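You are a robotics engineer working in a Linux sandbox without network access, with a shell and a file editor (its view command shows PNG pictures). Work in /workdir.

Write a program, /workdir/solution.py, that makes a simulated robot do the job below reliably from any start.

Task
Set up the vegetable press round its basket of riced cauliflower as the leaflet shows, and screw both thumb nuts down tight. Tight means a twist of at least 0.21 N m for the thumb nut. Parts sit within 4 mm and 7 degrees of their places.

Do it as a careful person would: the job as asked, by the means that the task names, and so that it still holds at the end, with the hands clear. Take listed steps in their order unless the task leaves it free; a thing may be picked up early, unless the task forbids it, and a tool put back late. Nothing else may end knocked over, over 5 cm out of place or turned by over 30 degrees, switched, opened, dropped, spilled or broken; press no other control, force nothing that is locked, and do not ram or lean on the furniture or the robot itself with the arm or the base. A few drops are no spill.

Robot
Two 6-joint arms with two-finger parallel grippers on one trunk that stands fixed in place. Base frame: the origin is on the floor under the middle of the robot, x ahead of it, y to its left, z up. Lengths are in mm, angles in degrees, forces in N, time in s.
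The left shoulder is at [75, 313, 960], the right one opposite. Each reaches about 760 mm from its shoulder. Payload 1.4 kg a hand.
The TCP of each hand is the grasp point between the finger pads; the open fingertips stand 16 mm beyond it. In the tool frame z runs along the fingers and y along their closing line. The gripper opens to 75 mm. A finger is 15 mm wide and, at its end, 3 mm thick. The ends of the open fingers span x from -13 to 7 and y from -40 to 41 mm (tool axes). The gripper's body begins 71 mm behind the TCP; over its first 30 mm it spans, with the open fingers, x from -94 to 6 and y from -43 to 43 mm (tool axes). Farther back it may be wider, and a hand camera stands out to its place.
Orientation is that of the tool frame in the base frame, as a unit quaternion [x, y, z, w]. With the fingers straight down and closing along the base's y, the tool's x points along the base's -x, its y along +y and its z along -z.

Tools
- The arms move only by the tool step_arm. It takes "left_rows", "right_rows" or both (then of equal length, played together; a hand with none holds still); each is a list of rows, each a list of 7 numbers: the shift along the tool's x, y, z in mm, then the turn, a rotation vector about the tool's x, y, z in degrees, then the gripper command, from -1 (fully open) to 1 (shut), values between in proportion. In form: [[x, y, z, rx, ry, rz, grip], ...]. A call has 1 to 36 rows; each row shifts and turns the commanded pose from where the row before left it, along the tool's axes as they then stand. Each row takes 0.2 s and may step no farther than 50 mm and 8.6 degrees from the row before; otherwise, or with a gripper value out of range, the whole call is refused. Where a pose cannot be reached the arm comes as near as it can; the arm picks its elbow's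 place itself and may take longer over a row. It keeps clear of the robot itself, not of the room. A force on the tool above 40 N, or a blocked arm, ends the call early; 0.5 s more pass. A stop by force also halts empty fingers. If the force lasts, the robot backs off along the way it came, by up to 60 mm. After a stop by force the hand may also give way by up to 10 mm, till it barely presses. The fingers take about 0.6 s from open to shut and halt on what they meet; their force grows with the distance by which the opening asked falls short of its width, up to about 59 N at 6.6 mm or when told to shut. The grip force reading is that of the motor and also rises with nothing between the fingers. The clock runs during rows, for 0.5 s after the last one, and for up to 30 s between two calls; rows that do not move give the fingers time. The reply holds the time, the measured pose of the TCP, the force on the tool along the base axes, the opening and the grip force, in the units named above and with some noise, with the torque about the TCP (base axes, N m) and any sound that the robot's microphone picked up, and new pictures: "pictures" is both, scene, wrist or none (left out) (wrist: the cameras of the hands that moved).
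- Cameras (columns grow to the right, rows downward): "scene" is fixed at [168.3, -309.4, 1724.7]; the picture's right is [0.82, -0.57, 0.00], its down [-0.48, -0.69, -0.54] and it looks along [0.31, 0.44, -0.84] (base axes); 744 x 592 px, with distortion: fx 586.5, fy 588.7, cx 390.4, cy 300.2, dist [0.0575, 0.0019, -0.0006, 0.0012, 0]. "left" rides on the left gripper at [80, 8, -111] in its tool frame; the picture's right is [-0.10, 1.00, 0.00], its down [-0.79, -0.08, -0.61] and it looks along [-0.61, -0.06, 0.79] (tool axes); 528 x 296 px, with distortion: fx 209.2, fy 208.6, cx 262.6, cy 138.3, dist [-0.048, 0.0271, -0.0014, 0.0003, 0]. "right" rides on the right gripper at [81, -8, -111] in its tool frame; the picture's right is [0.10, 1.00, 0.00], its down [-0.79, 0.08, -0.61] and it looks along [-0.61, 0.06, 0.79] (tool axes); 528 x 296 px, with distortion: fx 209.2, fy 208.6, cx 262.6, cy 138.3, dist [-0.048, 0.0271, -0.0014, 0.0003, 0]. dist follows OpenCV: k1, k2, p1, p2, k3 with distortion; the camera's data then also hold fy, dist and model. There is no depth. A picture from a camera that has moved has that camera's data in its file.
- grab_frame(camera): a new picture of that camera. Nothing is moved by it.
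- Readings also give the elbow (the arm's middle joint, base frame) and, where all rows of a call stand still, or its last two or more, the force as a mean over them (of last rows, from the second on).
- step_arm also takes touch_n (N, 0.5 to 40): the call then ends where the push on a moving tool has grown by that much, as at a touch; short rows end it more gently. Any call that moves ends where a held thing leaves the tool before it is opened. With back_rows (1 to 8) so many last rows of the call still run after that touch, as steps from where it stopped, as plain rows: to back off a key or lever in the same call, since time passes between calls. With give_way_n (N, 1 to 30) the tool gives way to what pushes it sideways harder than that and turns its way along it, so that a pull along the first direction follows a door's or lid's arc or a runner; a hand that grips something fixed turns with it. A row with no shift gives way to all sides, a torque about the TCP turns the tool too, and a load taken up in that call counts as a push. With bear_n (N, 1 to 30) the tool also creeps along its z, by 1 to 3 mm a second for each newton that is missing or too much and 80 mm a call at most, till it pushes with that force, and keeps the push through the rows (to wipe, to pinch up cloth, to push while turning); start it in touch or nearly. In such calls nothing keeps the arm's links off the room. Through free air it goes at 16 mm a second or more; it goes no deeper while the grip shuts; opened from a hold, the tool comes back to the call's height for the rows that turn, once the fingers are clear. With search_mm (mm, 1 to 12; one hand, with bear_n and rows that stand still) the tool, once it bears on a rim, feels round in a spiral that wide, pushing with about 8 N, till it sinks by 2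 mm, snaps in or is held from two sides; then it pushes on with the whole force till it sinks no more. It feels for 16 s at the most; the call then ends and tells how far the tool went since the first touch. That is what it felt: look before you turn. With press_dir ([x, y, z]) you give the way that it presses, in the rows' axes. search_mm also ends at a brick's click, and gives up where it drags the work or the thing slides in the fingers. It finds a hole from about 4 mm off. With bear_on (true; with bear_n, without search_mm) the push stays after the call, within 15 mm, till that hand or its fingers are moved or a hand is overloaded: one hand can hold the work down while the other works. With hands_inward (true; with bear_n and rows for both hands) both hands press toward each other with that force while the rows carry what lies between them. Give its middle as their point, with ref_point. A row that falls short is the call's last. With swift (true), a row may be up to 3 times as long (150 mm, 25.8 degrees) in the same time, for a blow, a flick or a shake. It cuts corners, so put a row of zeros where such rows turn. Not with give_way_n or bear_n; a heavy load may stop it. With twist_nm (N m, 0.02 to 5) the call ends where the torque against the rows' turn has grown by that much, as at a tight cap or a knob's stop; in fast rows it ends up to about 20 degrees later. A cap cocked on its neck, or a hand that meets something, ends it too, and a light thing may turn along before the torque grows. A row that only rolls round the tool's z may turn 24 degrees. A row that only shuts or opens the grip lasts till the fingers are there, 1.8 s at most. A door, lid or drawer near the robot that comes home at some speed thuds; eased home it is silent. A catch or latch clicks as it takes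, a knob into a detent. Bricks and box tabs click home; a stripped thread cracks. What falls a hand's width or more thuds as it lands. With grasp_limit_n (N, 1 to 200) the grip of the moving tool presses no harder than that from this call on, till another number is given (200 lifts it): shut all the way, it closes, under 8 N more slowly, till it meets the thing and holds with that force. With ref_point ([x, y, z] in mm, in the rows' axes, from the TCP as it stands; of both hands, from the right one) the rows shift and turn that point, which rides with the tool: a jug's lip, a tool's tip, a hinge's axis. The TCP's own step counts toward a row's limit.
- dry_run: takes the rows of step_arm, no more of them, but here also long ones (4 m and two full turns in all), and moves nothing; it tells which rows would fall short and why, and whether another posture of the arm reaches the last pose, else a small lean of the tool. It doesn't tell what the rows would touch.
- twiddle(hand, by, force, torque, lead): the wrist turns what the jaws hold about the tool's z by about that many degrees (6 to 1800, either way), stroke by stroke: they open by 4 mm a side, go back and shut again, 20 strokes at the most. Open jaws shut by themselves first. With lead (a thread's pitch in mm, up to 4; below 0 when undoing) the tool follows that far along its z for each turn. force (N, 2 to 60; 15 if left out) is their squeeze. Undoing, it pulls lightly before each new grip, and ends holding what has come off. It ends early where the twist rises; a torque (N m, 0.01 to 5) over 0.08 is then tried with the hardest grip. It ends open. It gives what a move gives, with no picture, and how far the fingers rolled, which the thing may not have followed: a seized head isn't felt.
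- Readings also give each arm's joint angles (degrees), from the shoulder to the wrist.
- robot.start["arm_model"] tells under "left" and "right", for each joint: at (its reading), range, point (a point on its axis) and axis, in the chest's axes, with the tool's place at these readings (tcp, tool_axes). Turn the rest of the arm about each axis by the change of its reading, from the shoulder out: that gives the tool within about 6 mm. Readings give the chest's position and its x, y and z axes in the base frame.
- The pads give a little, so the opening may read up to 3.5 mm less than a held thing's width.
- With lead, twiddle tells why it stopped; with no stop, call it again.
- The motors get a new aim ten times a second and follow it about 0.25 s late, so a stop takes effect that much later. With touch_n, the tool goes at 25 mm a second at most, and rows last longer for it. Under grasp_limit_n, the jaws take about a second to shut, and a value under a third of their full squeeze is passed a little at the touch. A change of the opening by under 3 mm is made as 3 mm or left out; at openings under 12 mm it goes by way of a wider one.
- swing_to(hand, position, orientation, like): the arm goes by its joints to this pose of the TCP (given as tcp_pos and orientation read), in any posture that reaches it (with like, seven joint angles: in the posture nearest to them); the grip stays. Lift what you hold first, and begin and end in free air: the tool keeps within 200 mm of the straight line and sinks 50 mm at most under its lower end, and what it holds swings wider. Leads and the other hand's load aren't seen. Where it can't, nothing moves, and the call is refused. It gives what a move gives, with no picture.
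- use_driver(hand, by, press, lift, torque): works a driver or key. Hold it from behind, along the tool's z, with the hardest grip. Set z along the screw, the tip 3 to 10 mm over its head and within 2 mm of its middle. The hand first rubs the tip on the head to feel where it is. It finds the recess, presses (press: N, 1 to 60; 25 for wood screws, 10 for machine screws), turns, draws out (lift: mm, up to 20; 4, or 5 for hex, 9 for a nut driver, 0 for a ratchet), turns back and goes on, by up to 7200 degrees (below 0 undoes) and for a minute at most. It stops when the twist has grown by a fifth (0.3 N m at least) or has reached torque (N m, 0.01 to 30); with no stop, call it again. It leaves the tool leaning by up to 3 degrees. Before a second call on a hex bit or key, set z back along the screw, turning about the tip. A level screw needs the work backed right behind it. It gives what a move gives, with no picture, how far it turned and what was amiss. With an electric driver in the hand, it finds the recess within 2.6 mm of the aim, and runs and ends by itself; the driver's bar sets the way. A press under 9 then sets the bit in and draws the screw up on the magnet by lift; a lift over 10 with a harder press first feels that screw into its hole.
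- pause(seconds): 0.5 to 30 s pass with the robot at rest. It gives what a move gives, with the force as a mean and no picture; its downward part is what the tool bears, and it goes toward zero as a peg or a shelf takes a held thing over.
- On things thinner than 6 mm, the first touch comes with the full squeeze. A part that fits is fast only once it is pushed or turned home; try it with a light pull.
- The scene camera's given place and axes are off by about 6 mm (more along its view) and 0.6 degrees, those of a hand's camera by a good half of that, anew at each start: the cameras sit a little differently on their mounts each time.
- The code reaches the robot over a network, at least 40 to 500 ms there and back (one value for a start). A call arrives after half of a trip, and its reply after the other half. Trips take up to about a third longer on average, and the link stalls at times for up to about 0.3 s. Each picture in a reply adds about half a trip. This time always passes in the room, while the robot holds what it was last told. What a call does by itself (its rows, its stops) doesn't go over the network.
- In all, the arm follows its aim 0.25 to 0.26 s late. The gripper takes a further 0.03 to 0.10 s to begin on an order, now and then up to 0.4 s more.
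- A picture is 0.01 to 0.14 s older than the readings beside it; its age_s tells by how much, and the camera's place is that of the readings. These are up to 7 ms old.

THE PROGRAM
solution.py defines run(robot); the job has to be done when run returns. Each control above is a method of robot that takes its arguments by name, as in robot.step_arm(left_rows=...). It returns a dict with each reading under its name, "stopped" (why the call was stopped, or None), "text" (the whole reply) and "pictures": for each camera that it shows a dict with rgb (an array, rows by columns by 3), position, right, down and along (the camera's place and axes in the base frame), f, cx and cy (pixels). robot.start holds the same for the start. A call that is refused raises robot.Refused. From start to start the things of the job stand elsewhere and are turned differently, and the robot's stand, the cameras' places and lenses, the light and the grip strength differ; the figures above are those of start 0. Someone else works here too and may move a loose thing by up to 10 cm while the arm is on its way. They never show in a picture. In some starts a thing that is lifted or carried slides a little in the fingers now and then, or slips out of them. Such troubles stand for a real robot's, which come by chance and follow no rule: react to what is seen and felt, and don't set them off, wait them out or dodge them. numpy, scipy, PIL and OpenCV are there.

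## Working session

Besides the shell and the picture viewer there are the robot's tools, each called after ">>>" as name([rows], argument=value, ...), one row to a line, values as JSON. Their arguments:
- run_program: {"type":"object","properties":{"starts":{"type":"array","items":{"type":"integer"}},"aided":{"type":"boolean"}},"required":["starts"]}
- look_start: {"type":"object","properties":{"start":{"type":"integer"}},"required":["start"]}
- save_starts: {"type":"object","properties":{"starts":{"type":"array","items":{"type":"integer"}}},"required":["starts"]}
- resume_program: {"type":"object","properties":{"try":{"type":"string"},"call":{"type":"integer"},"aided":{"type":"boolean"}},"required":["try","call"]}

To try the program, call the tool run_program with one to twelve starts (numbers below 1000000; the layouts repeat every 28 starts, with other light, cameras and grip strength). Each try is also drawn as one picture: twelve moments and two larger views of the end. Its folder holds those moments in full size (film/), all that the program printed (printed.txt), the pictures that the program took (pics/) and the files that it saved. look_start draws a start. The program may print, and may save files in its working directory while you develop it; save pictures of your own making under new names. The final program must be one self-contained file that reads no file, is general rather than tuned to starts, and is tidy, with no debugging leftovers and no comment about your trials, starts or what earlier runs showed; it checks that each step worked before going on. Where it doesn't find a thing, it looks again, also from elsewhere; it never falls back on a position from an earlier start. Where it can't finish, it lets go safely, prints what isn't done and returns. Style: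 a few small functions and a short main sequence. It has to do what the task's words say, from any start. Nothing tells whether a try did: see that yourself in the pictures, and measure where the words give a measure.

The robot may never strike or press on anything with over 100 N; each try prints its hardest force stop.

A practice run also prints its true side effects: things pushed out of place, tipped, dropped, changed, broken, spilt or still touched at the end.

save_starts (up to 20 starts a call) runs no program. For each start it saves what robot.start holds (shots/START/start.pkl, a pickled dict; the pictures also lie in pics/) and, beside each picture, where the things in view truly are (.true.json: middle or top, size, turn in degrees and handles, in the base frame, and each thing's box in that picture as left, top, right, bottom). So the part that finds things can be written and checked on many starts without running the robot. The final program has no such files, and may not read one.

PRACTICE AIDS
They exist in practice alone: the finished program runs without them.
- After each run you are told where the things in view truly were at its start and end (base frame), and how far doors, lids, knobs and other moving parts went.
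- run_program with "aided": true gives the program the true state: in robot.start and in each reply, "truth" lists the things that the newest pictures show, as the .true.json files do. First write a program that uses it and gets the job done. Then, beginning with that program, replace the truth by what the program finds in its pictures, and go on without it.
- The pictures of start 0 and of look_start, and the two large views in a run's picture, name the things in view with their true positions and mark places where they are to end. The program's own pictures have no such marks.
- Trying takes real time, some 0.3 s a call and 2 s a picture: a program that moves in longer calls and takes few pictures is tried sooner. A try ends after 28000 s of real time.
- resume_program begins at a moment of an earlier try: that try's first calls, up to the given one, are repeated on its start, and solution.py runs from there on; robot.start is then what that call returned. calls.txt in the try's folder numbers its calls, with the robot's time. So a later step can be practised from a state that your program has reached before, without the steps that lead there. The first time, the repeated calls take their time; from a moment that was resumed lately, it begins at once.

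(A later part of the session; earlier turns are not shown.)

```bash
cd /workdir && cat src/c_sight.py src/c_spot.py
```

```text
# ---------------------------------------------------------------- matching shapes to pictures

def hidden(shape, points, eye):
    """Which points the solids hide from the eye, all in the shape's frame."""
    rays = eye - points + 1e-6
    covered = np.zeros(points.shape[:-1], bool)

    def between(axis, low, high):
        a, b = (low + .15 - points[..., axis]) / rays[..., axis], (high - .15 - points[..., axis]) / rays[..., axis]
        return np.minimum(a, b), np.maximum(a, b)

    def within(x, radius):
        start, square = points[..., :2] - [x, 0], (rays[..., :2] ** 2).sum(-1)
        middle = -(start * rays[..., :2]).sum(-1) / square
        half = np.sqrt(np.maximum(middle ** 2 - ((start ** 2).sum(-1) - radius ** 2) / square, 0))
        return middle - half, middle + half

    for solid in shape:
        if isinstance(solid, Box):
            spans, bore = [between(0, -solid.half_x, solid.half_x), between(1, -solid.half_y, solid.half_y)], (9, 9)
        else:
            spans, bore = [within(solid.x, solid.radius - .15)], within(solid.x, solid.bore + .15)
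        enter, leave = np.swapaxes(spans + [between(2, solid.low, solid.high)], 0, 1)
        enter, leave = enter.max(0).clip(0), leave.min(0).clip(None, 1)
        covered |= (leave > enter) & ((bore[0] > enter) | (bore[1] < leave))
    return covered


def straight(a, b, spacing):
    """Points along an edge, each followed by the edge's direction."""
    a, b = np.array(a, float), np.array(b, float)
    count = 1 + int(norm(b - a) / spacing)
    return np.c_[a + np.outer((np.arange(count) + .5) / count, b - a), np.tile((b - a) / norm(b - a), (count, 1))]


def circle(x, radius, z, spacing):
    around = np.linspace(0, 2 * np.pi, max(10, int(2 * np.pi * radius / spacing)), False)
    cos, sin = np.cos(around), np.sin(around)
    return np.stack([x + radius * cos, radius * sin, 0 * cos + z, -sin, cos, 0 * cos], 1)


def outline(shape, eye, spacing):
    """The edges of a shape that the eye can see."""
    edges = []
    for solid in shape:
        levels = solid.low, solid.high
        if isinstance(solid, Box):
            posts = np.array([[1, 1], [-1, 1], [-1, -1], [1, -1]]) * solid[:2]
            edges += [straight([*a, z], [*b, z], spacing) for a, b in zip(posts, np.roll(posts, 1, 0)) for z in levels]
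        else:
            towards = eye[:2] - [solid.x, 0]
            sides = np.radians(heading(towards)) + np.array([1, -1]) * np.arccos(min(1, solid.radius / norm(towards)))
            posts = np.c_[solid.x + solid.radius * np.cos(sides), solid.radius * np.sin(sides)]
            edges += [circle(solid.x, solid.radius, z, spacing) for z in np.linspace(*levels, solid.rings)]
            edges += [circle(solid.x, solid.bore, z, spacing) for z in levels if solid.bore]
        edges += [straight([*post, solid.low], [*post, solid.high], spacing) for post in posts]
    edges = np.vstack(edges)
    return edges[~hidden(shape, edges[:, :3], eye)]


def finger_outline(width):
    edges = []
    for side in (1, -1):
        outer = [[FRONT, side * (width / 2 + thickness), z] for z, thickness, _ in BLADE[:-1]]
        inner = [[back, side * width / 2, z] for z, _, back in BLADE[:-1]]
        chain = outer[::-1] + [[FRONT, side * width / 2, BLADE[0, 0]]] + inner
        edges += [straight(a, b, 2) for a, b in zip(chain, chain[1:])]
    return np.vstack(edges)


def sample(image, pixels, method=cv2.INTER_LINEAR):
    grid = pixels.reshape(-1, pixels.shape[-2], 2).astype(np.float32)
    values = [cv2.remap(image, part, None, method) for part in np.array_split(grid, 1 + len(grid) // 30000)]
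    return np.concatenate(values).reshape(pixels.shape[:-1] + image.shape[2:])


# Warmth, pinkness, lightness and mottling of each thing: their usual values and their spreads.
TONES = np.float32([[39, 13, -52, 0], [52, -91, 39, 0], [0, 65, 0, 0], [0, 0, 0, 65]]).T
COLOURS = {
    'table': ((45, 0, -6, -107), (11, 4, 38, 33)),
    'board': ((3, -10, -15, -117), (3.5, 2.7, 30, 33)),
    'base': ((41, 44, -69, -102), (17, 17, 41, 54)),
    'clutter': ((14, -2, -40, -80), (20, 14, 46, 120)),
    'drain grid': ((12, -56, -30, -26), (7, 12, 34, 63)),
    'drip pan': ((3, 0, -20, -107), (5.5, 4.7, 45, 52)),
    'basket': ((20, -4, -60, -74), (9.5, 3.6, 24, 36)),
    'press plate': ((10, -1, 28, -106), (4.4, 2.5, 30, 40)),
    'pusher block': ((28, 10, -88, -104), (10, 3.8, 40, 50)),
    'cross bar': ((48, 4, -62, -106), (6, 3, 40, 44)),
    'spring': ((11, 1, -51, 51), (7, 2.8, 28, 20)),
    'collar': ((58, -16, -36, 46), (27, 7.4, 65, 46)),
    'thumb nut': ((2, 2, -100, -28), (8, 3.3, 38, 52)),
}
BACKGROUND = 'table', 'board', 'base', 'clutter', 'drain grid'


def tones_of(colours):
    """Turns red, green, blue and mottling into measures that change little with the light."""
    return np.log((colours + 15) / (370 - colours)) @ TONES


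def density(tones, names):
    """How common these tones are on the named things."""
    total = 0
    for usual, spread in (np.float32(COLOURS[name]) for name in names):
        total += (1 + (tones - usual) ** 2 @ spread ** -2 / 6) ** -5 / spread.prod()
    return total


class View:
    """A picture from a hand's camera, with the arm's readings at that moment."""

    def __init__(self, arm, picture):
        self.arm, self.picture, self.width = arm, picture, arm.width
        self.joints, self.error, self.other_arm = arm.joints, np.zeros(6), arm.other.balls(arm.other.pose, arm.other.width)
        rgb = picture['rgb'][:204]
        lab = cv2.cvtColor(np.float32(rgb) / 255, cv2.COLOR_RGB2Lab)
        mottling = cv2.morphologyEx(cv2.GaussianBlur(abs(lab - cv2.medianBlur(lab, 5))[..., 0], (0, 0), 1), cv2.MORPH_OPEN, np.ones((5, 5)))
        self.colours = np.dstack([rgb, 255 * np.tanh(mottling / 2)]).astype(np.uint8)
        self.mask_fingers()
        smooth = cv2.GaussianBlur(lab * np.float32([1, 1.5, 1.5]), (0, 0), .7) / 32
        dx, dy = cv2.Scharr(smooth, -1, 1, 0), cv2.Scharr(smooth, -1, 0, 1)
        xx, xy, yy = (dx * dx).sum(-1), 2 * (dx * dy).sum(-1), (dy * dy).sum(-1)
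        peak = cv2.dilate(xx + yy, np.ones((5, 5))) + 3 * np.median(xx + yy) + 2
        self.tensor, self.field = np.dstack([xx, xy, yy]), np.dstack([(xx - yy) / peak, xy / peak])
        self.fields, self.maps = {}, {}

    def mask_fingers(self):
        self.clear = np.zeros(self.colours.shape[:2], np.uint8)
        self.clear[2:-2, 2:-2] = 1
        for side in (1, -1):
            hull = np.array([[x, side * (self.width / 2 + y), z + 2] for z, thickness, back in BLADE
                             for x in (FRONT + 1, back) for y in (-2, thickness + 3)])
            cv2.fillConvexPoly(self.clear, cv2.convexHull(self.project(carry(inv(self.arm.mount), hull)).astype(np.int32)), 0)

    def coloured_like(self, name):
        """How surely each pixel has the colour of that thing rather than that of the background."""
        if name not in self.maps:
            tones = tones_of(self.colours * self.arm.balance)
            self.maps = {name: density(tones, [name]) / (density(tones, {name, *BACKGROUND}) + 1e-9)}
        return self.maps[name]

    @cached_property
    def pits(self):
        """How plainly each pixel belongs to a small dark hole, and to such a hole in wood."""
        light = cv2.GaussianBlur(np.float32(self.colours[..., 1]), (0, 0), .7)
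        strokes = np.ones((1, 15)), np.ones((15, 1)), np.eye(11), np.eye(11)[::-1]
        rim = np.min([cv2.morphologyEx(light, cv2.MORPH_CLOSE, np.uint8(stroke)) for stroke in strokes], 0)
        pits = np.tanh(4 * (rim - light) / (rim + 25)) ** 2
        warmth, pinkness, *_ = cv2.split(tones_of(cv2.blur(self.colours, (15, 15)) * self.arm.balance))
        return np.dstack([cv2.blur(pits, (3, 3)), cv2.dilate(pits * ((warmth > 20) & (abs(pinkness - 2) < 12)), np.ones((3, 3)))])

    @property
    def camera(self):
        return stepped(self.arm.tool_pose(self.joints) @ self.arm.mount, self.error)

    def project(self, points):
        """Pixels of points that are given in the camera's frame."""
        lens = self.picture
        k1, k2, p1, p2 = lens['dist'][:4]
        depth = points[..., 2].clip(5)
        x, y = points[..., 0] / depth, points[..., 1] / depth
        square = x * x + y * y
        scale = 1 + square * (k1 + k2 * square) + 2 * (p1 * y + p2 * x)
        return np.stack([lens['f'] * (x * scale + p2 * square) + lens['cx'], lens['fy'] * (y * scale + p1 * square) + lens['cy']], -1)

    def trace(self, pose, edges):
        """Pixels and normals of the edges of something at that pose in the camera's frame."""
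        pixels = self.project(carry(pose, edges[..., :3]))
        along = self.project(carry(pose, edges[..., :3] + edges[..., 3:] / 2)) - pixels + 1e-9
        return pixels, along[..., ::-1] * [1, -1] / norm(along, axis=-1, keepdims=True)

    def support(self, pose, edges, blur, mottled=False):
        """How plainly the picture shows each edge, give or take the blur: 1 at best, 0 by chance."""
        if blur not in self.fields:
            self.fields = {blur: cv2.GaussianBlur(self.field, (0, 0), blur) * np.hypot(1, blur / .9, dtype=np.float32)}
        pixels, normals = self.trace(pose.astype(np.float32), edges.astype(np.float32))
        field, x, y = sample(self.fields[blur], pixels), normals[..., 0], normals[..., 1]
        support = (field[..., 0] * (x * x - y * y) + field[..., 1] * 2 * x * y).clip(-.5, 1)
        return support + sample(self.colours, pixels)[..., 3] / 365 - .5 if mottled else support

    def nearest_edges(self, pixels, normals, reach):
        """How far along each normal the likeliest edge lies, and how much to trust it."""
        shifts, (x, y) = np.arange(-reach - 1, reach + 1.1, .25), normals.T
        tensors = sample(self.tensor, pixels[:, None] + shifts[:, None] * normals[:, None])
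        profile = np.sqrt(abs((tensors * np.c_[x * x, x * y, y * y][:, None]).sum(-1)))
        profile = cv2.GaussianBlur(profile, (9, 1), 1.6)
        before, here, after = profile[:, :-2], profile[:, 1:-1], profile[:, 2:]
        merit = (here > before) * (here >= after) * here / (here + 4) * np.exp(-1.4 * (shifts[1:-1] / reach) ** 2)
        best = np.arange(len(pixels)), merit.argmax(1)
        before, here, after = before[best], here[best], after[best]
        fraction = ((before - after) / (before - 2 * here + after - 1e-6)).clip(-1, 1)
        return shifts[best[1] + 1] + fraction / 8, (merit[best] > 0) * here ** 2 / (here ** 2 + 9)

    def shows(self, points, things):
        """Which points lie in the picture, hidden neither by an arm nor by one of the things."""
        camera, (middles, radii) = self.camera, self.other_arm
        rays, middles = carry(inv(camera), points), carry(inv(camera), middles)
        shown = sample(self.clear, self.project(rays[:, None]))[:, 0] > 0
        rays, points = rays[shown], points[shown]
        squares, products = (rays ** 2).sum(1, keepdims=True), rays @ middles.T
        share = (products / squares).clip(0, 1)
        covered = (share * (share * squares - 2 * products) < (radii + 2.5) ** 2 - (middles ** 2).sum(1)).any(1)
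        for thing in things:
            middle = (inv(camera) @ [*thing.middle, 1])[:3]
            near = middle @ middle - (rays @ middle) ** 2 / squares[:, 0] < thing.size ** 2
            if near.any():
                covered[near] |= hidden(thing.shape, carry(inv(thing.pose), points[near]), (inv(thing.pose) @ camera)[:3, 3])
        shown[shown] = ~covered
        return shown

    def edges(self, thing, things=(), coarse=1):
        """The edges of a thing that are in sight among the other things."""
        edges = outline(thing.shape, (inv(thing.pose) @ self.camera)[:3, 3], coarse * (1 + thing.radius / 30))
        return edges[self.shows(carry(thing.pose, edges[:, :3]), [other for other in things if other is not thing])]


def climb(score, middle, spread, blurs, count=300):
    """Random search for the values with the best score, which narrows as the blur shrinks."""
    rng, scatter = np.random.default_rng(0), np.diag(np.square(spread))
    for blur in blurs:
        trials = rng.multivariate_normal(middle, scatter, count)
        best = trials[np.argsort(-score(trials, blur))[:count // 15]]
        middle, scatter = best.mean(0), .75 * (best - middle).T @ (best - middle) / len(best) + .15 * scatter
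    return middle


def fit(sightings, poses_for, values, spread, reaches):
    """Adjusts values until the sighted edges lie on edges of the pictures.

    A sighting is a view and the edges of something in it; poses_for(values) gives each sighting's pose
    in its camera's frame. The spread tells how far from zero each value may be expected.
    """
    values, prior = np.array(values, float), np.diag(np.asarray(spread, float) ** -2)
    for reach in reaches:
        poses = poses_for(values)
        slopes = np.stack([step_between(poses, poses_for(values + nudge)) * 100 for nudge in np.eye(len(values)) / 100], -1)
        rows = [np.zeros((0, len(values) + 2))]
        for (view, edges), pose, slope in zip(sightings, poses, slopes):
            if len(edges):
                pixels, normals = view.trace(pose, edges)
                moved = view.project(carry(stepped(pose, np.eye(6) / 100), edges[:, :3])) - pixels
                rows.append(np.column_stack([(100 * moved * normals).sum(-1).T @ slope, *view.nearest_edges(pixels, normals, reach)]))
        rows, change = np.vstack(rows), 0 * values
        effect, misses, trust = rows[:, :-2], rows[:, -2], rows[:, -1]
        for _ in range(5):
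            weighted = effect.T * trust / (1 + ((misses - effect @ change) / (.3 * reach)) ** 2)
            change = np.linalg.solve(weighted @ effect + prior, weighted @ misses - prior @ values)
        values += change
    return values


def matcher(views, thing, things=(), coarse=2):
    """A function that tells how well the views bear out the thing at poses near its own."""
    sightings = [(view, inv(view.camera), view.edges(thing, things, coarse)) for view in views]
    count = 8 + sum(len(edges) for *_, edges in sightings)
    return lambda poses, blur: sum((view.support(seen @ poses, edges, blur, thing.name == 'spring').sum(-1) for view, seen, edges in sightings if len(edges)),
                                   np.zeros(poses.shape[:-2])) / count


VIEW_SPREAD = np.array([.8, .8, .8, .15, .15, .15])


def refine(views, thing, things, spread, blurs):
    """Moves the thing, within about the spread, to where the views show it; returns how well they do."""
    match, rough = matcher(views, thing, things), Thing(thing.name, thing.pose)
    nudge = climb(lambda nudges, blur: match(rough.nudged(nudges), blur) - .004 * ((nudges / spread) ** 2).sum(1), np.zeros(6), spread, blurs)
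    thing.pose, cameras = rough.nudged(nudge), np.array([view.camera for view in views])
    values = fit([(view, view.edges(thing, things)) for view in views],
                 lambda values: inv(stepped(cameras, values[6:].reshape(-1, 6))) @ rough.nudged(values[:6]),
                 np.r_[nudge, np.zeros(6 * len(views))], np.r_[spread, np.tile(VIEW_SPREAD, len(views) - 1), VIEW_SPREAD / 4], (2, 1.5, 1.5, 1))
    thing.pose = rough.nudged(values[:6])
    return matcher(views, thing, things)(thing.pose, 1)


def anchor(view, landmarks, things):
    """Corrects the pose of the view's camera by where the landmarks appear."""
    camera, poses = view.camera, np.array([landmark.pose for landmark in landmarks])
    view.error = fit([(view, view.edges(landmark, things)) for landmark in landmarks], lambda error: inv(stepped(camera, error)) @ poses,
                     np.zeros(6), VIEW_SPREAD, (4, 4, 3, 2, 1.5, 1.5))


def table_grid(spacing, height):
    x, y = np.mgrid[100:860:spacing, -720:760:spacing]
    return np.dstack([x, y, 0 * x + height]).astype(float)


def slab_poses(views, name, yaws, allowed=lambda grid: True):
    """The poses in which the top of a slab covers a patch of its colour, the best first."""
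    slab = SHAPES[name][0]
    grid, votes, counts = table_grid(8, TABLE + slab.high), 0, .5
    for view in views:
        pixels = view.project(carry(inv(view.camera), grid))
        votes += sample(view.clear, pixels) * (sample(view.coloured_like(name), pixels) * allowed(grid) - .3)
        counts += sample(view.clear, pixels)
    around = np.dstack([*np.mgrid[-240:241:8, -240:241:8], np.zeros((61, 61))])
    masks = [(abs(carry(frame(yaw=-yaw), around)[..., :2]) < slab[:2]).all(-1) for yaw in yaws]
    scores = np.array([cv2.filter2D(votes / counts, -1, mask / mask.sum(), borderType=cv2.BORDER_CONSTANT) for mask in masks])
    if scores.max() < .08:
        raise Failed(f'the {name} is not to be seen')
    turn, row, column = np.unravel_index(np.argsort(-scores, None)[:min((scores > .6 * scores.max()).sum(), 20000)], scores.shape)
    return frame(*grid[row, column, :2].T, TABLE, yaw=yaws[turn])


# ---------------------------------------------------------------- calibration

ERROR_SPREAD = np.array([.7, 1, 1, 2.5, 2.5, 2, 10, 6, 5, .5, 1.5, .01, 3, 3, 5, .25, .25, .25, 4])


def slid(pose, values):
    """The pose, slid and turned on the table."""
    return frame(*pose[:3, 3]) @ frame(values[..., 0], values[..., 1], yaw=values[..., 2]) @ frame(*-pose[:3, 3]) @ pose


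def slide_into_place(views, thing, spread, blurs, things=()):
    """Slides the thing on the table to where the views show it; returns how well they do."""
    match = matcher(views, thing, things, 3)
    thing.pose = slid(thing.pose, climb(lambda slides, blur: match(slid(thing.pose, slides), blur), np.zeros(3), spread, blurs))
    return match(thing.pose, 1)


def calibrate_colours(arm, views, base):
    """Finds the camera's white balance from the table and the boards beside the base."""
    points = base.pose[:3, 3] + np.transpose(combos(np.arange(-70, 200, 12), np.arange(-400, 400, 12), 0))
    colours = np.vstack([sample(view.colours, view.project(carry(inv(view.camera), points)))[view.shows(points, [base])] for view in views])
    casts = np.float32(np.transpose(combos(np.arange(-20, 21), 0, np.arange(-20, 21), 0))) / 100
    odds = [np.log1p(density(tones_of(colours * np.exp(cast)), ['board', 'table']) * 5e5).mean() - 3 * cast @ cast for cast in casts]
    arm.balance = np.exp(casts[np.argmax(odds)])


def calibrate_mount(arm, views):
    """Finds where the camera sits from where the fingers appear."""
    shifts = np.stack(combos(np.arange(-10, 11), np.arange(-10, 11), np.arange(-15, 16, 3), 0, 0, 0), 1)
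    tools = inv(stepped(arm.read_mount, shifts))
    scores = sum(view.support(tools, finger_outline(view.width)[::3], 1).mean(1) for view in views)
    arm.errors[12:18] = shifts[scores.argmax()]
    for view in views:
        view.mask_fingers()


def calibrate_roughly(arm, views, base):
    """Searches for the arm's errors and the base's pose that explain the views; returns that pose."""
    known, edges = arm.errors[6:], [outline(base.shape, (inv(base.pose) @ view.camera)[:3, 3], 25) for view in views]

    def score(trials, blur):
        arm.errors = np.c_[trials[:, :6], np.tile(known, (len(trials), 1))]
        poses = slid(base.pose, trials[:, 6:])
        return np.mean([view.support(inv(view.camera) @ poses, some, blur).mean(1) for view, some in zip(views, edges)], 0)

    best = climb(score, np.zeros(9), np.r_[ERROR_SPREAD[:6], 15, 15, 5], np.repeat([9, 6, 4, 3, 2, 1], 4), 900)
    arm.errors = np.r_[best[:6], known]
    return slid(base.pose, best[6:])


def calibrate_elbow(arm, views, landmarks):
    """Searches for the error of the stretched elbow that explains the views."""
    views, scores = [view for view in views if view.arm is arm and stretch(view.joints)], {}
    for error in np.linspace(-3, 3, 25):
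        arm.errors[18] = error
        scores[error] = sum(matcher(views, landmark)(landmark.pose, 1.5) for landmark in landmarks) - error ** 2 / 50
    arm.errors[18] = max(scores, key=scores.get)


def calibrate(arms, views, landmarks, things, reaches):
    """Fits the arms' errors and the landmarks' places on the table to all the views."""
    starts = [landmark.pose for landmark in landmarks]
    views = [view for arm in arms for view in views if view.arm is arm]

    def poses_for(values):
        cameras = []
        for arm, errors in zip(arms, values[:38].reshape(2, 19)):
            arm.errors = errors.copy()
            cameras += list(inv(arm.tool_pose(np.array([view.joints for view in views if view.arm is arm])) @ arm.mount))
        for landmark, start, slide in zip(landmarks, starts, values[38:].reshape(-1, 3)):
            landmark.pose = slid(start, slide)
        tools = {arm: inv(arm.mount) for arm in arms}
        return np.concatenate([cameras @ landmark.pose for landmark in landmarks] + [[tools[view.arm] for view in views]])

    sightings = [(view, view.edges(landmark, things)) for landmark in landmarks for view in views]
    sightings += [(view, finger_outline(view.width)[::3]) for view in views]
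    values = np.concatenate([arm.errors for arm in arms] + [np.zeros(3 * len(landmarks))])
    poses_for(fit(sightings, poses_for, values, np.r_[ERROR_SPREAD, ERROR_SPREAD, [50, 50, 20] * len(landmarks)] / 5, reaches))


# ---------------------------------------------------------------- spotting loose parts

# The angles by which each part can lie tipped on level ground.
LEANS = {'drain grid': (0,), 'basket': (0,), 'drip pan': (0,), 'press plate': (0,), 'pusher block': (0, 90), 'collar': (0, 0, 90),
         'thumb nut': (0, 46, 90, 180), 'spring': (0, 90, 90), 'cross bar': (0,)}
EYES = frame(*combos(0, 0, 0, 0, np.arange(6, 180, 12), np.arange(0, 360, 20)))


@cache
def templates(name):
    """What a part shows to each side, from its middle.

    That is 32 edges in order all round; 16 points on the part, 16 beside it and the mouth of its bore; and how rich in edges the side is.
    """
    part, rings, patches, lengths = Thing(name, frame()), [], [], []
    shape, margin = part.shape[:1] if name == 'cross bar' else part.shape, 3 + part.size / 12
    steps = np.linspace(-1, 1, 45) * (part.size + margin)
    screen = np.dstack([*np.meshgrid(steps, steps), np.zeros((45, 45))])

    def evenly(points, count):
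        return points[np.argsort(heading(points[:, :3] @ axes))[np.linspace(0, len(points), count, False).astype(int)]]

    for axes in EYES[:, :3, :3]:
        eye, points = part.middle + 300 * axes[:, 2], screen @ axes.T
        edges = outline(shape, eye, .7 + part.radius / 30) - [*part.middle, 0, 0, 0]
        edges = edges[np.unique((edges[:, :3] @ axes[:, :2] * 12 / part.size).round(), axis=0, return_index=True)[1]]
        rings.append(evenly(edges, 32))
        lengths.append(len(edges))
        away = distance_transform_edt(~hidden(shape, 2 * (part.middle + points) - eye, eye), steps[1] - steps[0])
        patches.append([*evenly(points[away == 0], 16), *evenly(points[abs(away / margin - 1) < .25], 16), np.sign(axes[2, 2]) * part.middle])
    return np.float32(rings), np.float32(patches), lengths / np.mean(lengths) - 1


def pitted(views, points, things):
    """How plainly the views show a hole at each point; a point that none of them shows stays doubtful."""
    total, weights = np.full(len(points), .06), np.full(len(points), .3)
    for view in views:
        shown = view.shows(points, things)
        if shown.any():
            seen = carry(inv(view.camera), points[shown])
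            weight = (250 / norm(seen, axis=1).clip(250)) ** 2
            total[shown] += weight * sample(view.pits, view.project(seen[:, None]))[:, 0, 1]
            weights[shown] += weight
    return total / weights


def likeness(views, name, poses, things, blur):
    """How well the views bear out a part's edges all round, its colour and its holes, with its middle at each of many poses."""
    total, weights = np.zeros((len(poses), 8)), np.full((len(poses), 1), .4)
    for view in views:
        shown = view.shows(poses[:, :3, 3], things)
        if shown.any():
            seen = np.float32(inv(view.camera) @ poses[shown])
            sides = ((seen[:, None, :3, 3] @ seen[:, :3, :3])[:, 0] @ np.float32(EYES[:, :3, 2].T)).argmin(1)
            edges, points, richness = (template[sides] for template in templates(name))
            quarters, pixels = view.support(seen, edges, blur).reshape(-1, 4, 8).mean(2), view.project(carry(seen, points))
            tints = sample(view.coloured_like(name), pixels[:, :32]).reshape(-1, 2, 16).mean(2)
            weight = (250 / norm(seen[:, :3, 3:], axis=1).clip(250)) ** 2
            total[shown] += weight * np.c_[quarters, tints, sample(view.pits, pixels[:, 32:])[..., 0], richness]
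            weights[shown] += weight
    *quarters, inside, outside, bore, richness = (total / weights).T
    scores = (np.mean(quarters, 0) + np.min(quarters, 0)) * np.minimum(.25 + inside, .5) + .5 * inside - .3 * outside
    if name in ('collar', 'thumb nut'):
        scores += .2 * (bore - .4) + .3 * richness
    if name == 'cross bar':
        holes = [pitted(views, (poses @ [x, 0, 9, 1])[:, :3], things) for x in (ROD_X, -ROD_X)]
        scores = .33 * scores + .35 * (np.mean(holes, 0) + np.min(holes, 0))
    return scores


def ground(points, slabs):
    """The height of the table, or of a slab on it, under each point."""
    heights = np.full(points.shape[:-1], float(TABLE))
    for slab in slabs:
        box = slab.shape[0]
        heights[(abs((points - slab.pose[:3, 3]) @ slab.pose[:3, :2]) < box[:2]).all(-1)] = TABLE + box.high + ROUNDING
    return heights


def spot(views, name, places, slabs, things):
    """The likeness and the pose of the likeliest such part that rests near one of the places and is none of the things."""
    rng, part = np.random.default_rng(0), Thing(name, frame())
    skin = part.skin() - part.middle

    def thrown(somewhere):
        pitch = rng.choice(LEANS[name], len(somewhere)) + rng.normal(0, 200 / part.size, len(somewhere))
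        return frame(*somewhere[:, :2].T, pitch=pitch, yaw=rng.uniform(0, 360, len(somewhere)))

    if name == 'cross bar':
        holes = np.repeat(places * [1, 1, 0], 8, 0) + rng.uniform([-4, -4, TABLE + 16], [4, 4, TABLE + 30], (8 * len(places), 3))
        poses = thrown(np.repeat(holes[np.argsort(-pitted(views, holes, things))[:200]], 150, 0)) @ frame(ROD_X)
    else:
        poses = thrown(np.repeat(places, len(LEANS[name]), 0))
    for blur, count in zip(np.geomspace(2 + min(part.size, 70) / 25, 1, 9), (300, 100, 60, 40, 30, 20, 20, 10, 10)):
        points = carry(poses, skin)
        floors = ground(points, slabs)
        lifts = (floors - points[..., 2]).max(1)
        poses[:, 2, 3] += lifts * (abs(lifts) > 1.5)
        askew = abs(lean(poses)[:, None] - LEANS[name]).min(1) - 500 / part.size * (np.ptp(floors, 1) > 0)
        free = np.min([thing.distance(poses[:, :3, 3] + [0, 0, 3]) for thing in things], 0) > 5.5
        free &= cdist(poses[:, :3, 3], [thing.middle for thing in things]).min(1) > 15
        poses = poses[free]
        scores = np.concatenate([likeness(views, name, some, things, blur) for some in np.array_split(poses, 1 + len(poses) // 5000)])
        scores -= (askew[free] - 3).clip(0, 20) / part.size / 10
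        order = np.argsort(-scores)
        kinds = np.c_[poses[order, :2, 3] / 25, poses[order, :3, 2] * 1.2].round()
        best = poses[order[np.sort(np.unique(kinds, axis=0, return_index=True)[1])[:count]]]
        parents = np.resize(best, (int(300 * count ** .5), 4, 4))
        nudges = frame(*rng.normal(0, blur * np.r_[1.2, 1.2, .5, np.array([35, 35, 70]) / part.size], (len(parents), 6)).T)
        children = rigid((nudges @ parents)[:, :3, :3], (nudges + parents)[:, :3, 3])
        poses = np.concatenate([best, children, thrown(children[:10 * count, :3, 3])])
    return scores.max(), best[0] @ frame(z=-part.height / 2)
```

```bash
cd /workdir && cat src/d_bench.py src/e_plan.py
```

```text
# ---------------------------------------------------------------- the bench

# Poses of the left tool (x, y, yaw, tilt) high above everything; the right one's are their mirror images.
LOOKOUTS = [(230, 200, 20, 18), (250, 170, -15, 18), (280, 200, -70, 24), (260, 260, -40, 17), (250, 300, 0, 16)]
SURE = .55  # the likeness of a part from afar that needs no closer look
LOOSE_SPREAD = np.array([4, 4, 4, 3, 3, 3])


def lookout(arm, x, y, yaw, tilt):
    return frame(x, arm.side * y, 1050, pitch=180 - tilt, yaw=arm.side * yaw)


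class Bench:
    """The two arms and what they have found out about the things on the table."""

    def __init__(self, robot):
        self.arms = left, right = Arm(robot, 'left'), Arm(robot, 'right')
        left.other, right.other = right, left
        self.furniture = [Thing('stand', frame())]
        self.base, self.boards, self.loose, self.fitted = None, [], [], []
        self.rng = np.random.default_rng(0)

    @property
    def things(self):
        return self.slabs + self.loose + self.fitted

    @property
    def slabs(self):
        return [self.base] + self.boards

    def besides(self, part):
        return [thing for thing in self.furniture + self.things if thing is not part]

    def obstacles(self, arm):
        return self.besides(arm.load) + [arm.other]

    def move(self, arm, goal):
        arm.follow(arm.route(goal, self.obstacles(arm)))

    def park(self, arm):
        """Takes the arm up and back, and aside if the press stands before it."""
        aside = np.clip((arm.side * self.base.pose[1, 3] - 80) / 3, 0, 60)
        goal = arm.root @ frame(yaw=arm.side * aside) @ inv(arm.root) @ lookout(arm, *LOOKOUTS[-1])
        if norm(step_between(arm.pose, goal)) > 30:
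            self.move(arm, goal)

    def nearer_arm(self, point):
        """The arm that is nearer to the point, with the other one out of its way."""
        arm = self.arms[int(point[1] < 0)]
        self.park(arm.other)
        return arm

    def watch(self, arm, target, distance, earlier=(), stretched=False, count=1200):
        """Moves the arm's camera to a clear view of the target that differs from the earlier views."""
        draw, obstacles = self.rng.uniform, self.obstacles(arm)
        poses = frame(pitch=180 - draw(-10, 60, count), yaw=heading(target - arm.root[:3, 3]) + draw(-80, 80, count))
        poses = poses @ frame(roll=draw(-15, 15, count))
        farther = draw(0, 1, count) ** 2
        aims = arm.mount @ frame(roll=draw(10, 19, count) * 170 / distance, pitch=draw(-15, 15, count)) @ frame(z=distance * (1 + farther))
        poses[:, :3, 3] = target - (poses @ aims)[:, :3, 3]
        poses = poses[(arm.gaps(poses, obstacles, OPEN).min(1) > 22) & (poses[:, 2, 3] > TABLE + 75)]
        rays = (poses @ arm.mount)[:, :3, 3] - target
        lengths = norm(rays, axis=1)
        rays /= lengths[:, None]
        sight = target + rays[:, None] * np.arange(50, distance, 12)[:, None]
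        merit = np.min([obstacle.distance(sight) for obstacle in obstacles], (0, 2)).clip(-15, 15) / 20 - lengths / distance
        merit += 2 * rays[:, 2].clip(0, .6) - norm(poses[:, :3, 3] - arm.pose[:3, 3], axis=1) / 1500
        merit += stretch(arm.read_joints(poses)) * (.8 if stretched else -.4)
        for view in earlier:
            before = view.camera[:3, 3] - target
            merit += norm(np.cross(rays, before / norm(before)), axis=1) * 1.5 / len(earlier)
        for pose in poses[np.argsort(-merit)[:4]]:
            try:
                self.move(arm, pose)
                arm.set_opening(OPEN)
                return arm.look()
            except Failed:
                continue
        raise Failed(f'the {arm.name} hand finds no place to look from')

    def look_out(self):
        """Views of the whole table from high above."""
        views = []
        for arm in self.arms:
            arm.follow([frame(*arm.pose[:2, 3], 1050, pitch=155), lookout(arm, *LOOKOUTS[-1])])
        for arm in self.arms:
            for place in LOOKOUTS:
                arm.follow([lookout(arm, *place)])
                views.append(arm.look())
        return views

    def find_base(self, views):
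        """Finds the red base, and from it how far the arms' readings are off."""
        own = {arm: [view for view in views if view.arm is arm] for arm in self.arms}
        for arm in self.arms:
            calibrate_mount(arm, own[arm])
        self.base = Thing('base', slab_poses(views, 'base', np.arange(-90, 90, 4))[0])
        poses = [calibrate_roughly(arm, own[arm], self.base) for arm in self.arms]
        self.base.pose = stepped(poses[0], step_between(*poses) / 2)
        for arm, pose in zip(self.arms, poses):
            arm.errors[6:12] = step_between(arm.root, self.base.pose @ inv(pose) @ arm.root)
            calibrate_colours(arm, own[arm], self.base)
        calibrate(self.arms, views, [self.base], [], (3, 3, 2, 2, 1.5, 1.5))

    def find_furniture(self, views):
        """Finds the green boards on both sides, the leaflet behind the left one, and how far to the right the room may end."""
        for side in (1, -1):
            poses = slab_poses(views, 'board', np.arange(-44, 45, 4), lambda grid: side * grid[..., 1] > side * self.base.pose[1, 3])
            edges = outline(SHAPES['board'], np.array([0, 0, 300]), 25)
            supports = sum(view.support(inv(view.camera) @ poses, edges, 3).sum(1) for view in views)
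            boards = Thing('board', poses[0]), Thing('board', poses[supports.argmax()])
            self.boards.append(max(boards, key=lambda board: slide_into_place(views, board, [15, 15, 4], np.repeat([6, 4, 2, 1], 2))))
        leaflet = Thing('leaflet', self.boards[0].pose @ frame(195, pitch=31))
        slide_into_place(views, leaflet, [15, 25, 4], np.repeat([9, 6, 4, 2, 1], 2))
        self.furniture += [leaflet, Thing('wall', self.boards[1].pose @ frame(y=-390))]

    def look_over(self):
        """Views of the press, of both boards and of the table round them."""
        views = []
        for arm, board in zip(self.arms, self.boards):
            self.park(arm.other)
            for count in range(4):
                views.append(self.watch(arm, self.base.pose[:3, 3] + [0, 0, 50], 290, views[-1 - count:], stretched=count == 3))
            for x, y in ((-130, -100), (30, -100), (170, -100), (130, 70), (0, 150), (-110, 80)):
                views.append(self.watch(arm, (board.pose @ [x, arm.side * y, 10, 1])[:3], 250, views[-1:], stretched=True))
        return views

    def survey(self):
        """Looks over the table, first from above and then from closer by, and finds all the parts."""
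        views = self.look_out()
        self.find_base(views)
        self.find_furniture(views)
        self.furniture.append(Thing('unseen parts', frame(600, 0, TABLE)))
        views += self.look_over()
        self.furniture.pop()
        calibrate(self.arms, views, self.slabs, self.slabs, (5, 4, 3, 3))
        for arm in self.arms:
            calibrate_elbow(arm, views, self.slabs)
        calibrate(self.arms, views, self.slabs, self.slabs, (3, 2, 2, 1.5, 1.5))
        guesses = [self.guess(name, views, self.places) for name in LEANS for _ in range(1 + (name in PAIRED))]
        for likely, part in guesses:
            if likely < SURE and not self.inspect(part):
                self.seek(part, views, 3)

    @property
    def places(self):
        """Points all over the part of the table where things may lie."""
        grid = table_grid(7, TABLE)
        return grid[np.min([slab.distance(grid) for slab in self.slabs], 0) < 150]

    def guess(self, name, views, places):
        """Adds the likeliest such part near the places to the loose ones; returns its likeness and the part."""
        likely, pose = spot(views, name, places, self.slabs, self.furniture + self.things)
        self.loose.append(Thing(name, pose))
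        return likely, self.loose[-1]

    def circle_round(self, target, distance, landmarks, count=2):
        """Views of the target from different sides, each corrected by the landmarks."""
        arm, views = self.nearer_arm(target), []
        for _ in range(count):
            views.append(self.watch(arm, target, distance, views))
            anchor(views[-1], landmarks, self.things)
        return views

    def inspect(self, part):
        """Looks closely at a part and corrects its pose; returns the views if each of them bears it out."""
        others = self.besides(part)
        for _ in range(3):
            views = self.circle_round(part.middle, part.viewing_distance, self.slabs)
            refine(views, part, others, LOOSE_SPREAD, (4, 3, 2, 1))
            guesses = [(likeness(views, part.name, part.centred[None], others, 1)[0], part.pose),
                       spot(views, part.name, part.middle + self.rng.normal(0, 20 + part.radius / 1.5, (2500, 3)), self.slabs, others)]
            likely, part.pose = max(guesses, key=lambda guess: guess[0])
            if likely < .35:
                return None
            match = refine(views, part, others, LOOSE_SPREAD / 2, (2, 1, 1))
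            weakest = min(likeness([view], part.name, part.centred[None], others, 1.5) + matcher([view], part, others)(part.pose, 1) for view in views)
            if likely + match > .76 and weakest > .4:
                return views

    def seek(self, part, views, tries):
        """Inspects the places where the views make a part likeliest, one after the other; returns close views once it is found."""
        places = self.places
        for _ in range(tries):
            part.pose = spot(views, part.name, places, self.slabs, self.besides(part))[1]
            places = places[part.distance(places + [0, 0, 15]) > 20]
            if close_views := self.inspect(part):
                return close_views

    def locate(self, part):
        """Returns close views of a part. If it isn't where it was, it is sought nearby, and then everywhere."""
        last_seen = np.r_[part.middle[:2], TABLE + 20]
        views = self.inspect(part) or self.seek(part, self.circle_round(last_seen, 300, self.slabs, 3), 2)
        views = views or self.seek(part, self.look_over(), 4)
        if not views:
            raise Failed(f'the {part.name} is not to be found')
        return views


# ---------------------------------------------------------------- planning how to hold and move a part

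# How thick a part is where it is gripped, how high, how deep the fingers may reach beyond, and how far off its axis.
Grip = namedtuple('Grip', 'width heights depths asides alongs', defaults=((0,), (0,)))
GRIPS = {
    'drip pan': Grip(3.5, (24,), (12,), (66.2, -66.2)),
    'drain grid': Grip(4.2, (24,), (8,), (48.1, -48.1)),
    'basket': Grip(3, (74,), (16,), (43.5, -43.5)),
    'press plate': Grip(21, (26,), (6,)),
    'pusher block': Grip(42, (44,), (8,)),
    'cross bar': Grip(36, (12,), (4,), alongs=(0, 20, -20)),
    'spring': Grip(17, (26,), (6, 1.5)),
    'collar': Grip(22, (7.5,), (0,)),
    'thumb nut': Grip(32, (17, 14), (3,)),
}
PLAY = 12  # how much wider than a part the fingers open
BACK_OFF = frame(z=-30)
RELAY = 2.5  # putting a part down on its way weighs as much as this risk
Leg = namedtuple('Leg', 'risk arm hold goal')


def holds(name):
    """Poses of the part in the tool's frame in which it can be held, and their drawbacks."""
    grip = GRIPS[name]
    tilt, height, depth, aside, along = combos(np.arange(-90, 141, 5), *grip[1:])
    tools = frame(along, aside, height, pitch=202 - tilt) @ frame(z=depth, pitch=-22) @ inv(PAD)
    return inv(tools), ((tilt - 22) / 70) ** 2 + abs(along) / 100 + (grip.depths[0] - depth + grip.heights[0] - height) / 15


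def spins(part):
    """Turns that leave the part looking the same."""
    flips = (0, 180) if part.name in ('pusher block', 'cross bar', 'spring', 'collar') else (0,)
    flip, yaw = combos(flips, np.arange(0, 360, 180 if part.name == 'cross bar' else 10))
    return frame(z=part.height / 2, pitch=flip, yaw=yaw) @ frame(z=-part.height / 2)


def access(bench, arm, part, pose, rise, some_holds):
    """For each hold, the tool's best pose to lift the part by the rise from that pose, or to lower it there, and its risk."""
    obstacles = bench.besides(part) + [Thing(part.name, pose)]
    # A thin wall or a spring can be taken with the fingers canted: it lines up with them as they shut.
    spin, cant = combos(range(len(spins(part))), (0, 10, -10, 20, -20) if pose is part.pose and GRIPS[part.name].width < 20 else 0)
    tools = pose @ spins(part)[spin] @ inv(some_holds)[:, None] @ frame(z=8, roll=cant) @ frame(z=-8)
    gaps, free = np.full(tools.shape[:2] + (3,), 999.), (tools[..., 2, 2] < .2) & (arm.spare(tools) > 1)
    for way in (tools, frame(z=rise) @ tools, tools @ BACK_OFF, frame(z=rise / 2) @ tools):
        if free.any():
            gaps[free] = np.minimum(gaps[free], arm.gaps(way[free], obstacles, GRIPS[part.name].width + PLAY))
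            free &= (gaps > [6, 3, -1.5]).all(-1)
    risks = np.where(free, np.exp(-gaps.clip(-5) / [30, 12, 3]) @ [2, 2, 1.3] + abs(cant) / 20, np.inf)
    return tools[np.arange(len(tools)), risks.argmin(1)], risks.min(1)


def rests(bench, part, count):
    """Free, level places on and between the boards where the part can be put down."""
    draw, (left, right) = bench.rng.uniform, (board.pose for board in bench.boards)
    pitch = bench.rng.choice((0, 0, min(LEANS[part.name], key=lambda angle: abs(angle - lean(part.pose)))), 1000)
    poses = stepped(left, draw(-.1, 1.1, (1000, 1)) * step_between(left, right)) @ frame(draw(-110, 80, 1000), pitch=pitch, yaw=draw(0, 360, 1000))
    points = np.hstack([carry(poses, part.skin()) + shift for shift in np.transpose(combos((-12, 12), (-12, 12), 0))])
    floors = ground(points, bench.slabs)
    lifts = (floors - points[..., 2]).max(1)
    room = np.min([thing.distance(points + np.outer(lifts, [0, 0, 1])[:, None]) for thing in [bench.base] + bench.loose if thing is not part], (0, 2))
    return (frame(z=lifts) @ poses)[(np.ptp(floors, 1) == 0) & (room > 15)][:count]


def first_leg(bench, part, stations, rise):
    """The first leg of the least risky way by which the part gets to the last station, from that high above it."""
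    (some_holds, drawbacks), poses = holds(part.name), [part.pose, *stations]
    found = [[access(bench, arm, part, pose, rise if pose is poses[-1] else 30, some_holds) for arm in bench.arms] for pose in poses]
    risks = np.array([[risk for _, risk in row] for row in found])
    # A small part rights itself if it is let go a little askew, as if it were in a neighbouring hold.
    askew = norm(step_between(*(some_holds[k] for k in combos(*2 * [range(len(some_holds))]))), axis=1).reshape(len(some_holds), -1)
    changes = np.where(askew < (17 if part.size < 25 else 1), (askew / 15) ** 2, np.inf) + risks[..., None, :]
    legs = risks[:, None] + np.concatenate([changes[:-1].min(-1) + RELAY, risks[-1:]]) + drawbacks
    for hold in part.failed_holds:
        legs[0] += .6 * np.exp(-(norm(step_between(hold, some_holds), axis=1) / 20) ** 2)
    onward = np.r_[np.full(len(stations), np.inf), 0]
    for _ in range(3):
        onward[1:-1] = (legs.min((2, 3)) + onward).min(1)[1:-1]
    totals = legs[0] + onward[:, None, None]
    station, arm, hold = np.unravel_index(totals.argmin(), totals.shape)
    goal = found[station][arm][0][changes[station, arm, hold].argmin()] @ some_holds[hold]
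    return Leg(totals.min(), bench.arms[arm], some_holds[hold], goal if station < len(stations) else None)


class Seat:
    """A part's place in the press. Heights are those of its foot above the table."""

    def __init__(self, bench, name, x, mouth, bottom):
        self.bench, self.name, self.x, self.mouth, self.bottom = bench, name, x, mouth, bottom
        self.safe = max(bottom, mouth - 30)  # from here on the part finds its way by itself
        self.rise = mouth - self.safe + 12

    def at(self, height):
        return self.bench.base.pose @ frame(self.x, 0, height)

    def leg(self, part, relays=0):
        return first_leg(self.bench, part, [*rests(self.bench, part, relays), self.at(self.safe)], self.rise)


# The leaflet's steps: how high each part's foot is where it first meets the press, and in its place.
STEPS = {'drip pan': (36, 30), 'drain grid': (51, 34), 'basket': (58, 40), 'press plate': (111, 90), 'pusher block': (124, 100),
         'cross bar': (235, 160), 'spring': (235, 178), 'collar': (235, 213.5), 'thumb nut': (235, 229.5)}
PAIRED = 'spring', 'collar', 'thumb nut'


def seats_for(bench, name):
    return [Seat(bench, name, x, *STEPS[name]) for x in ((ROD_X, -ROD_X) if name in PAIRED else (0,))]
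```

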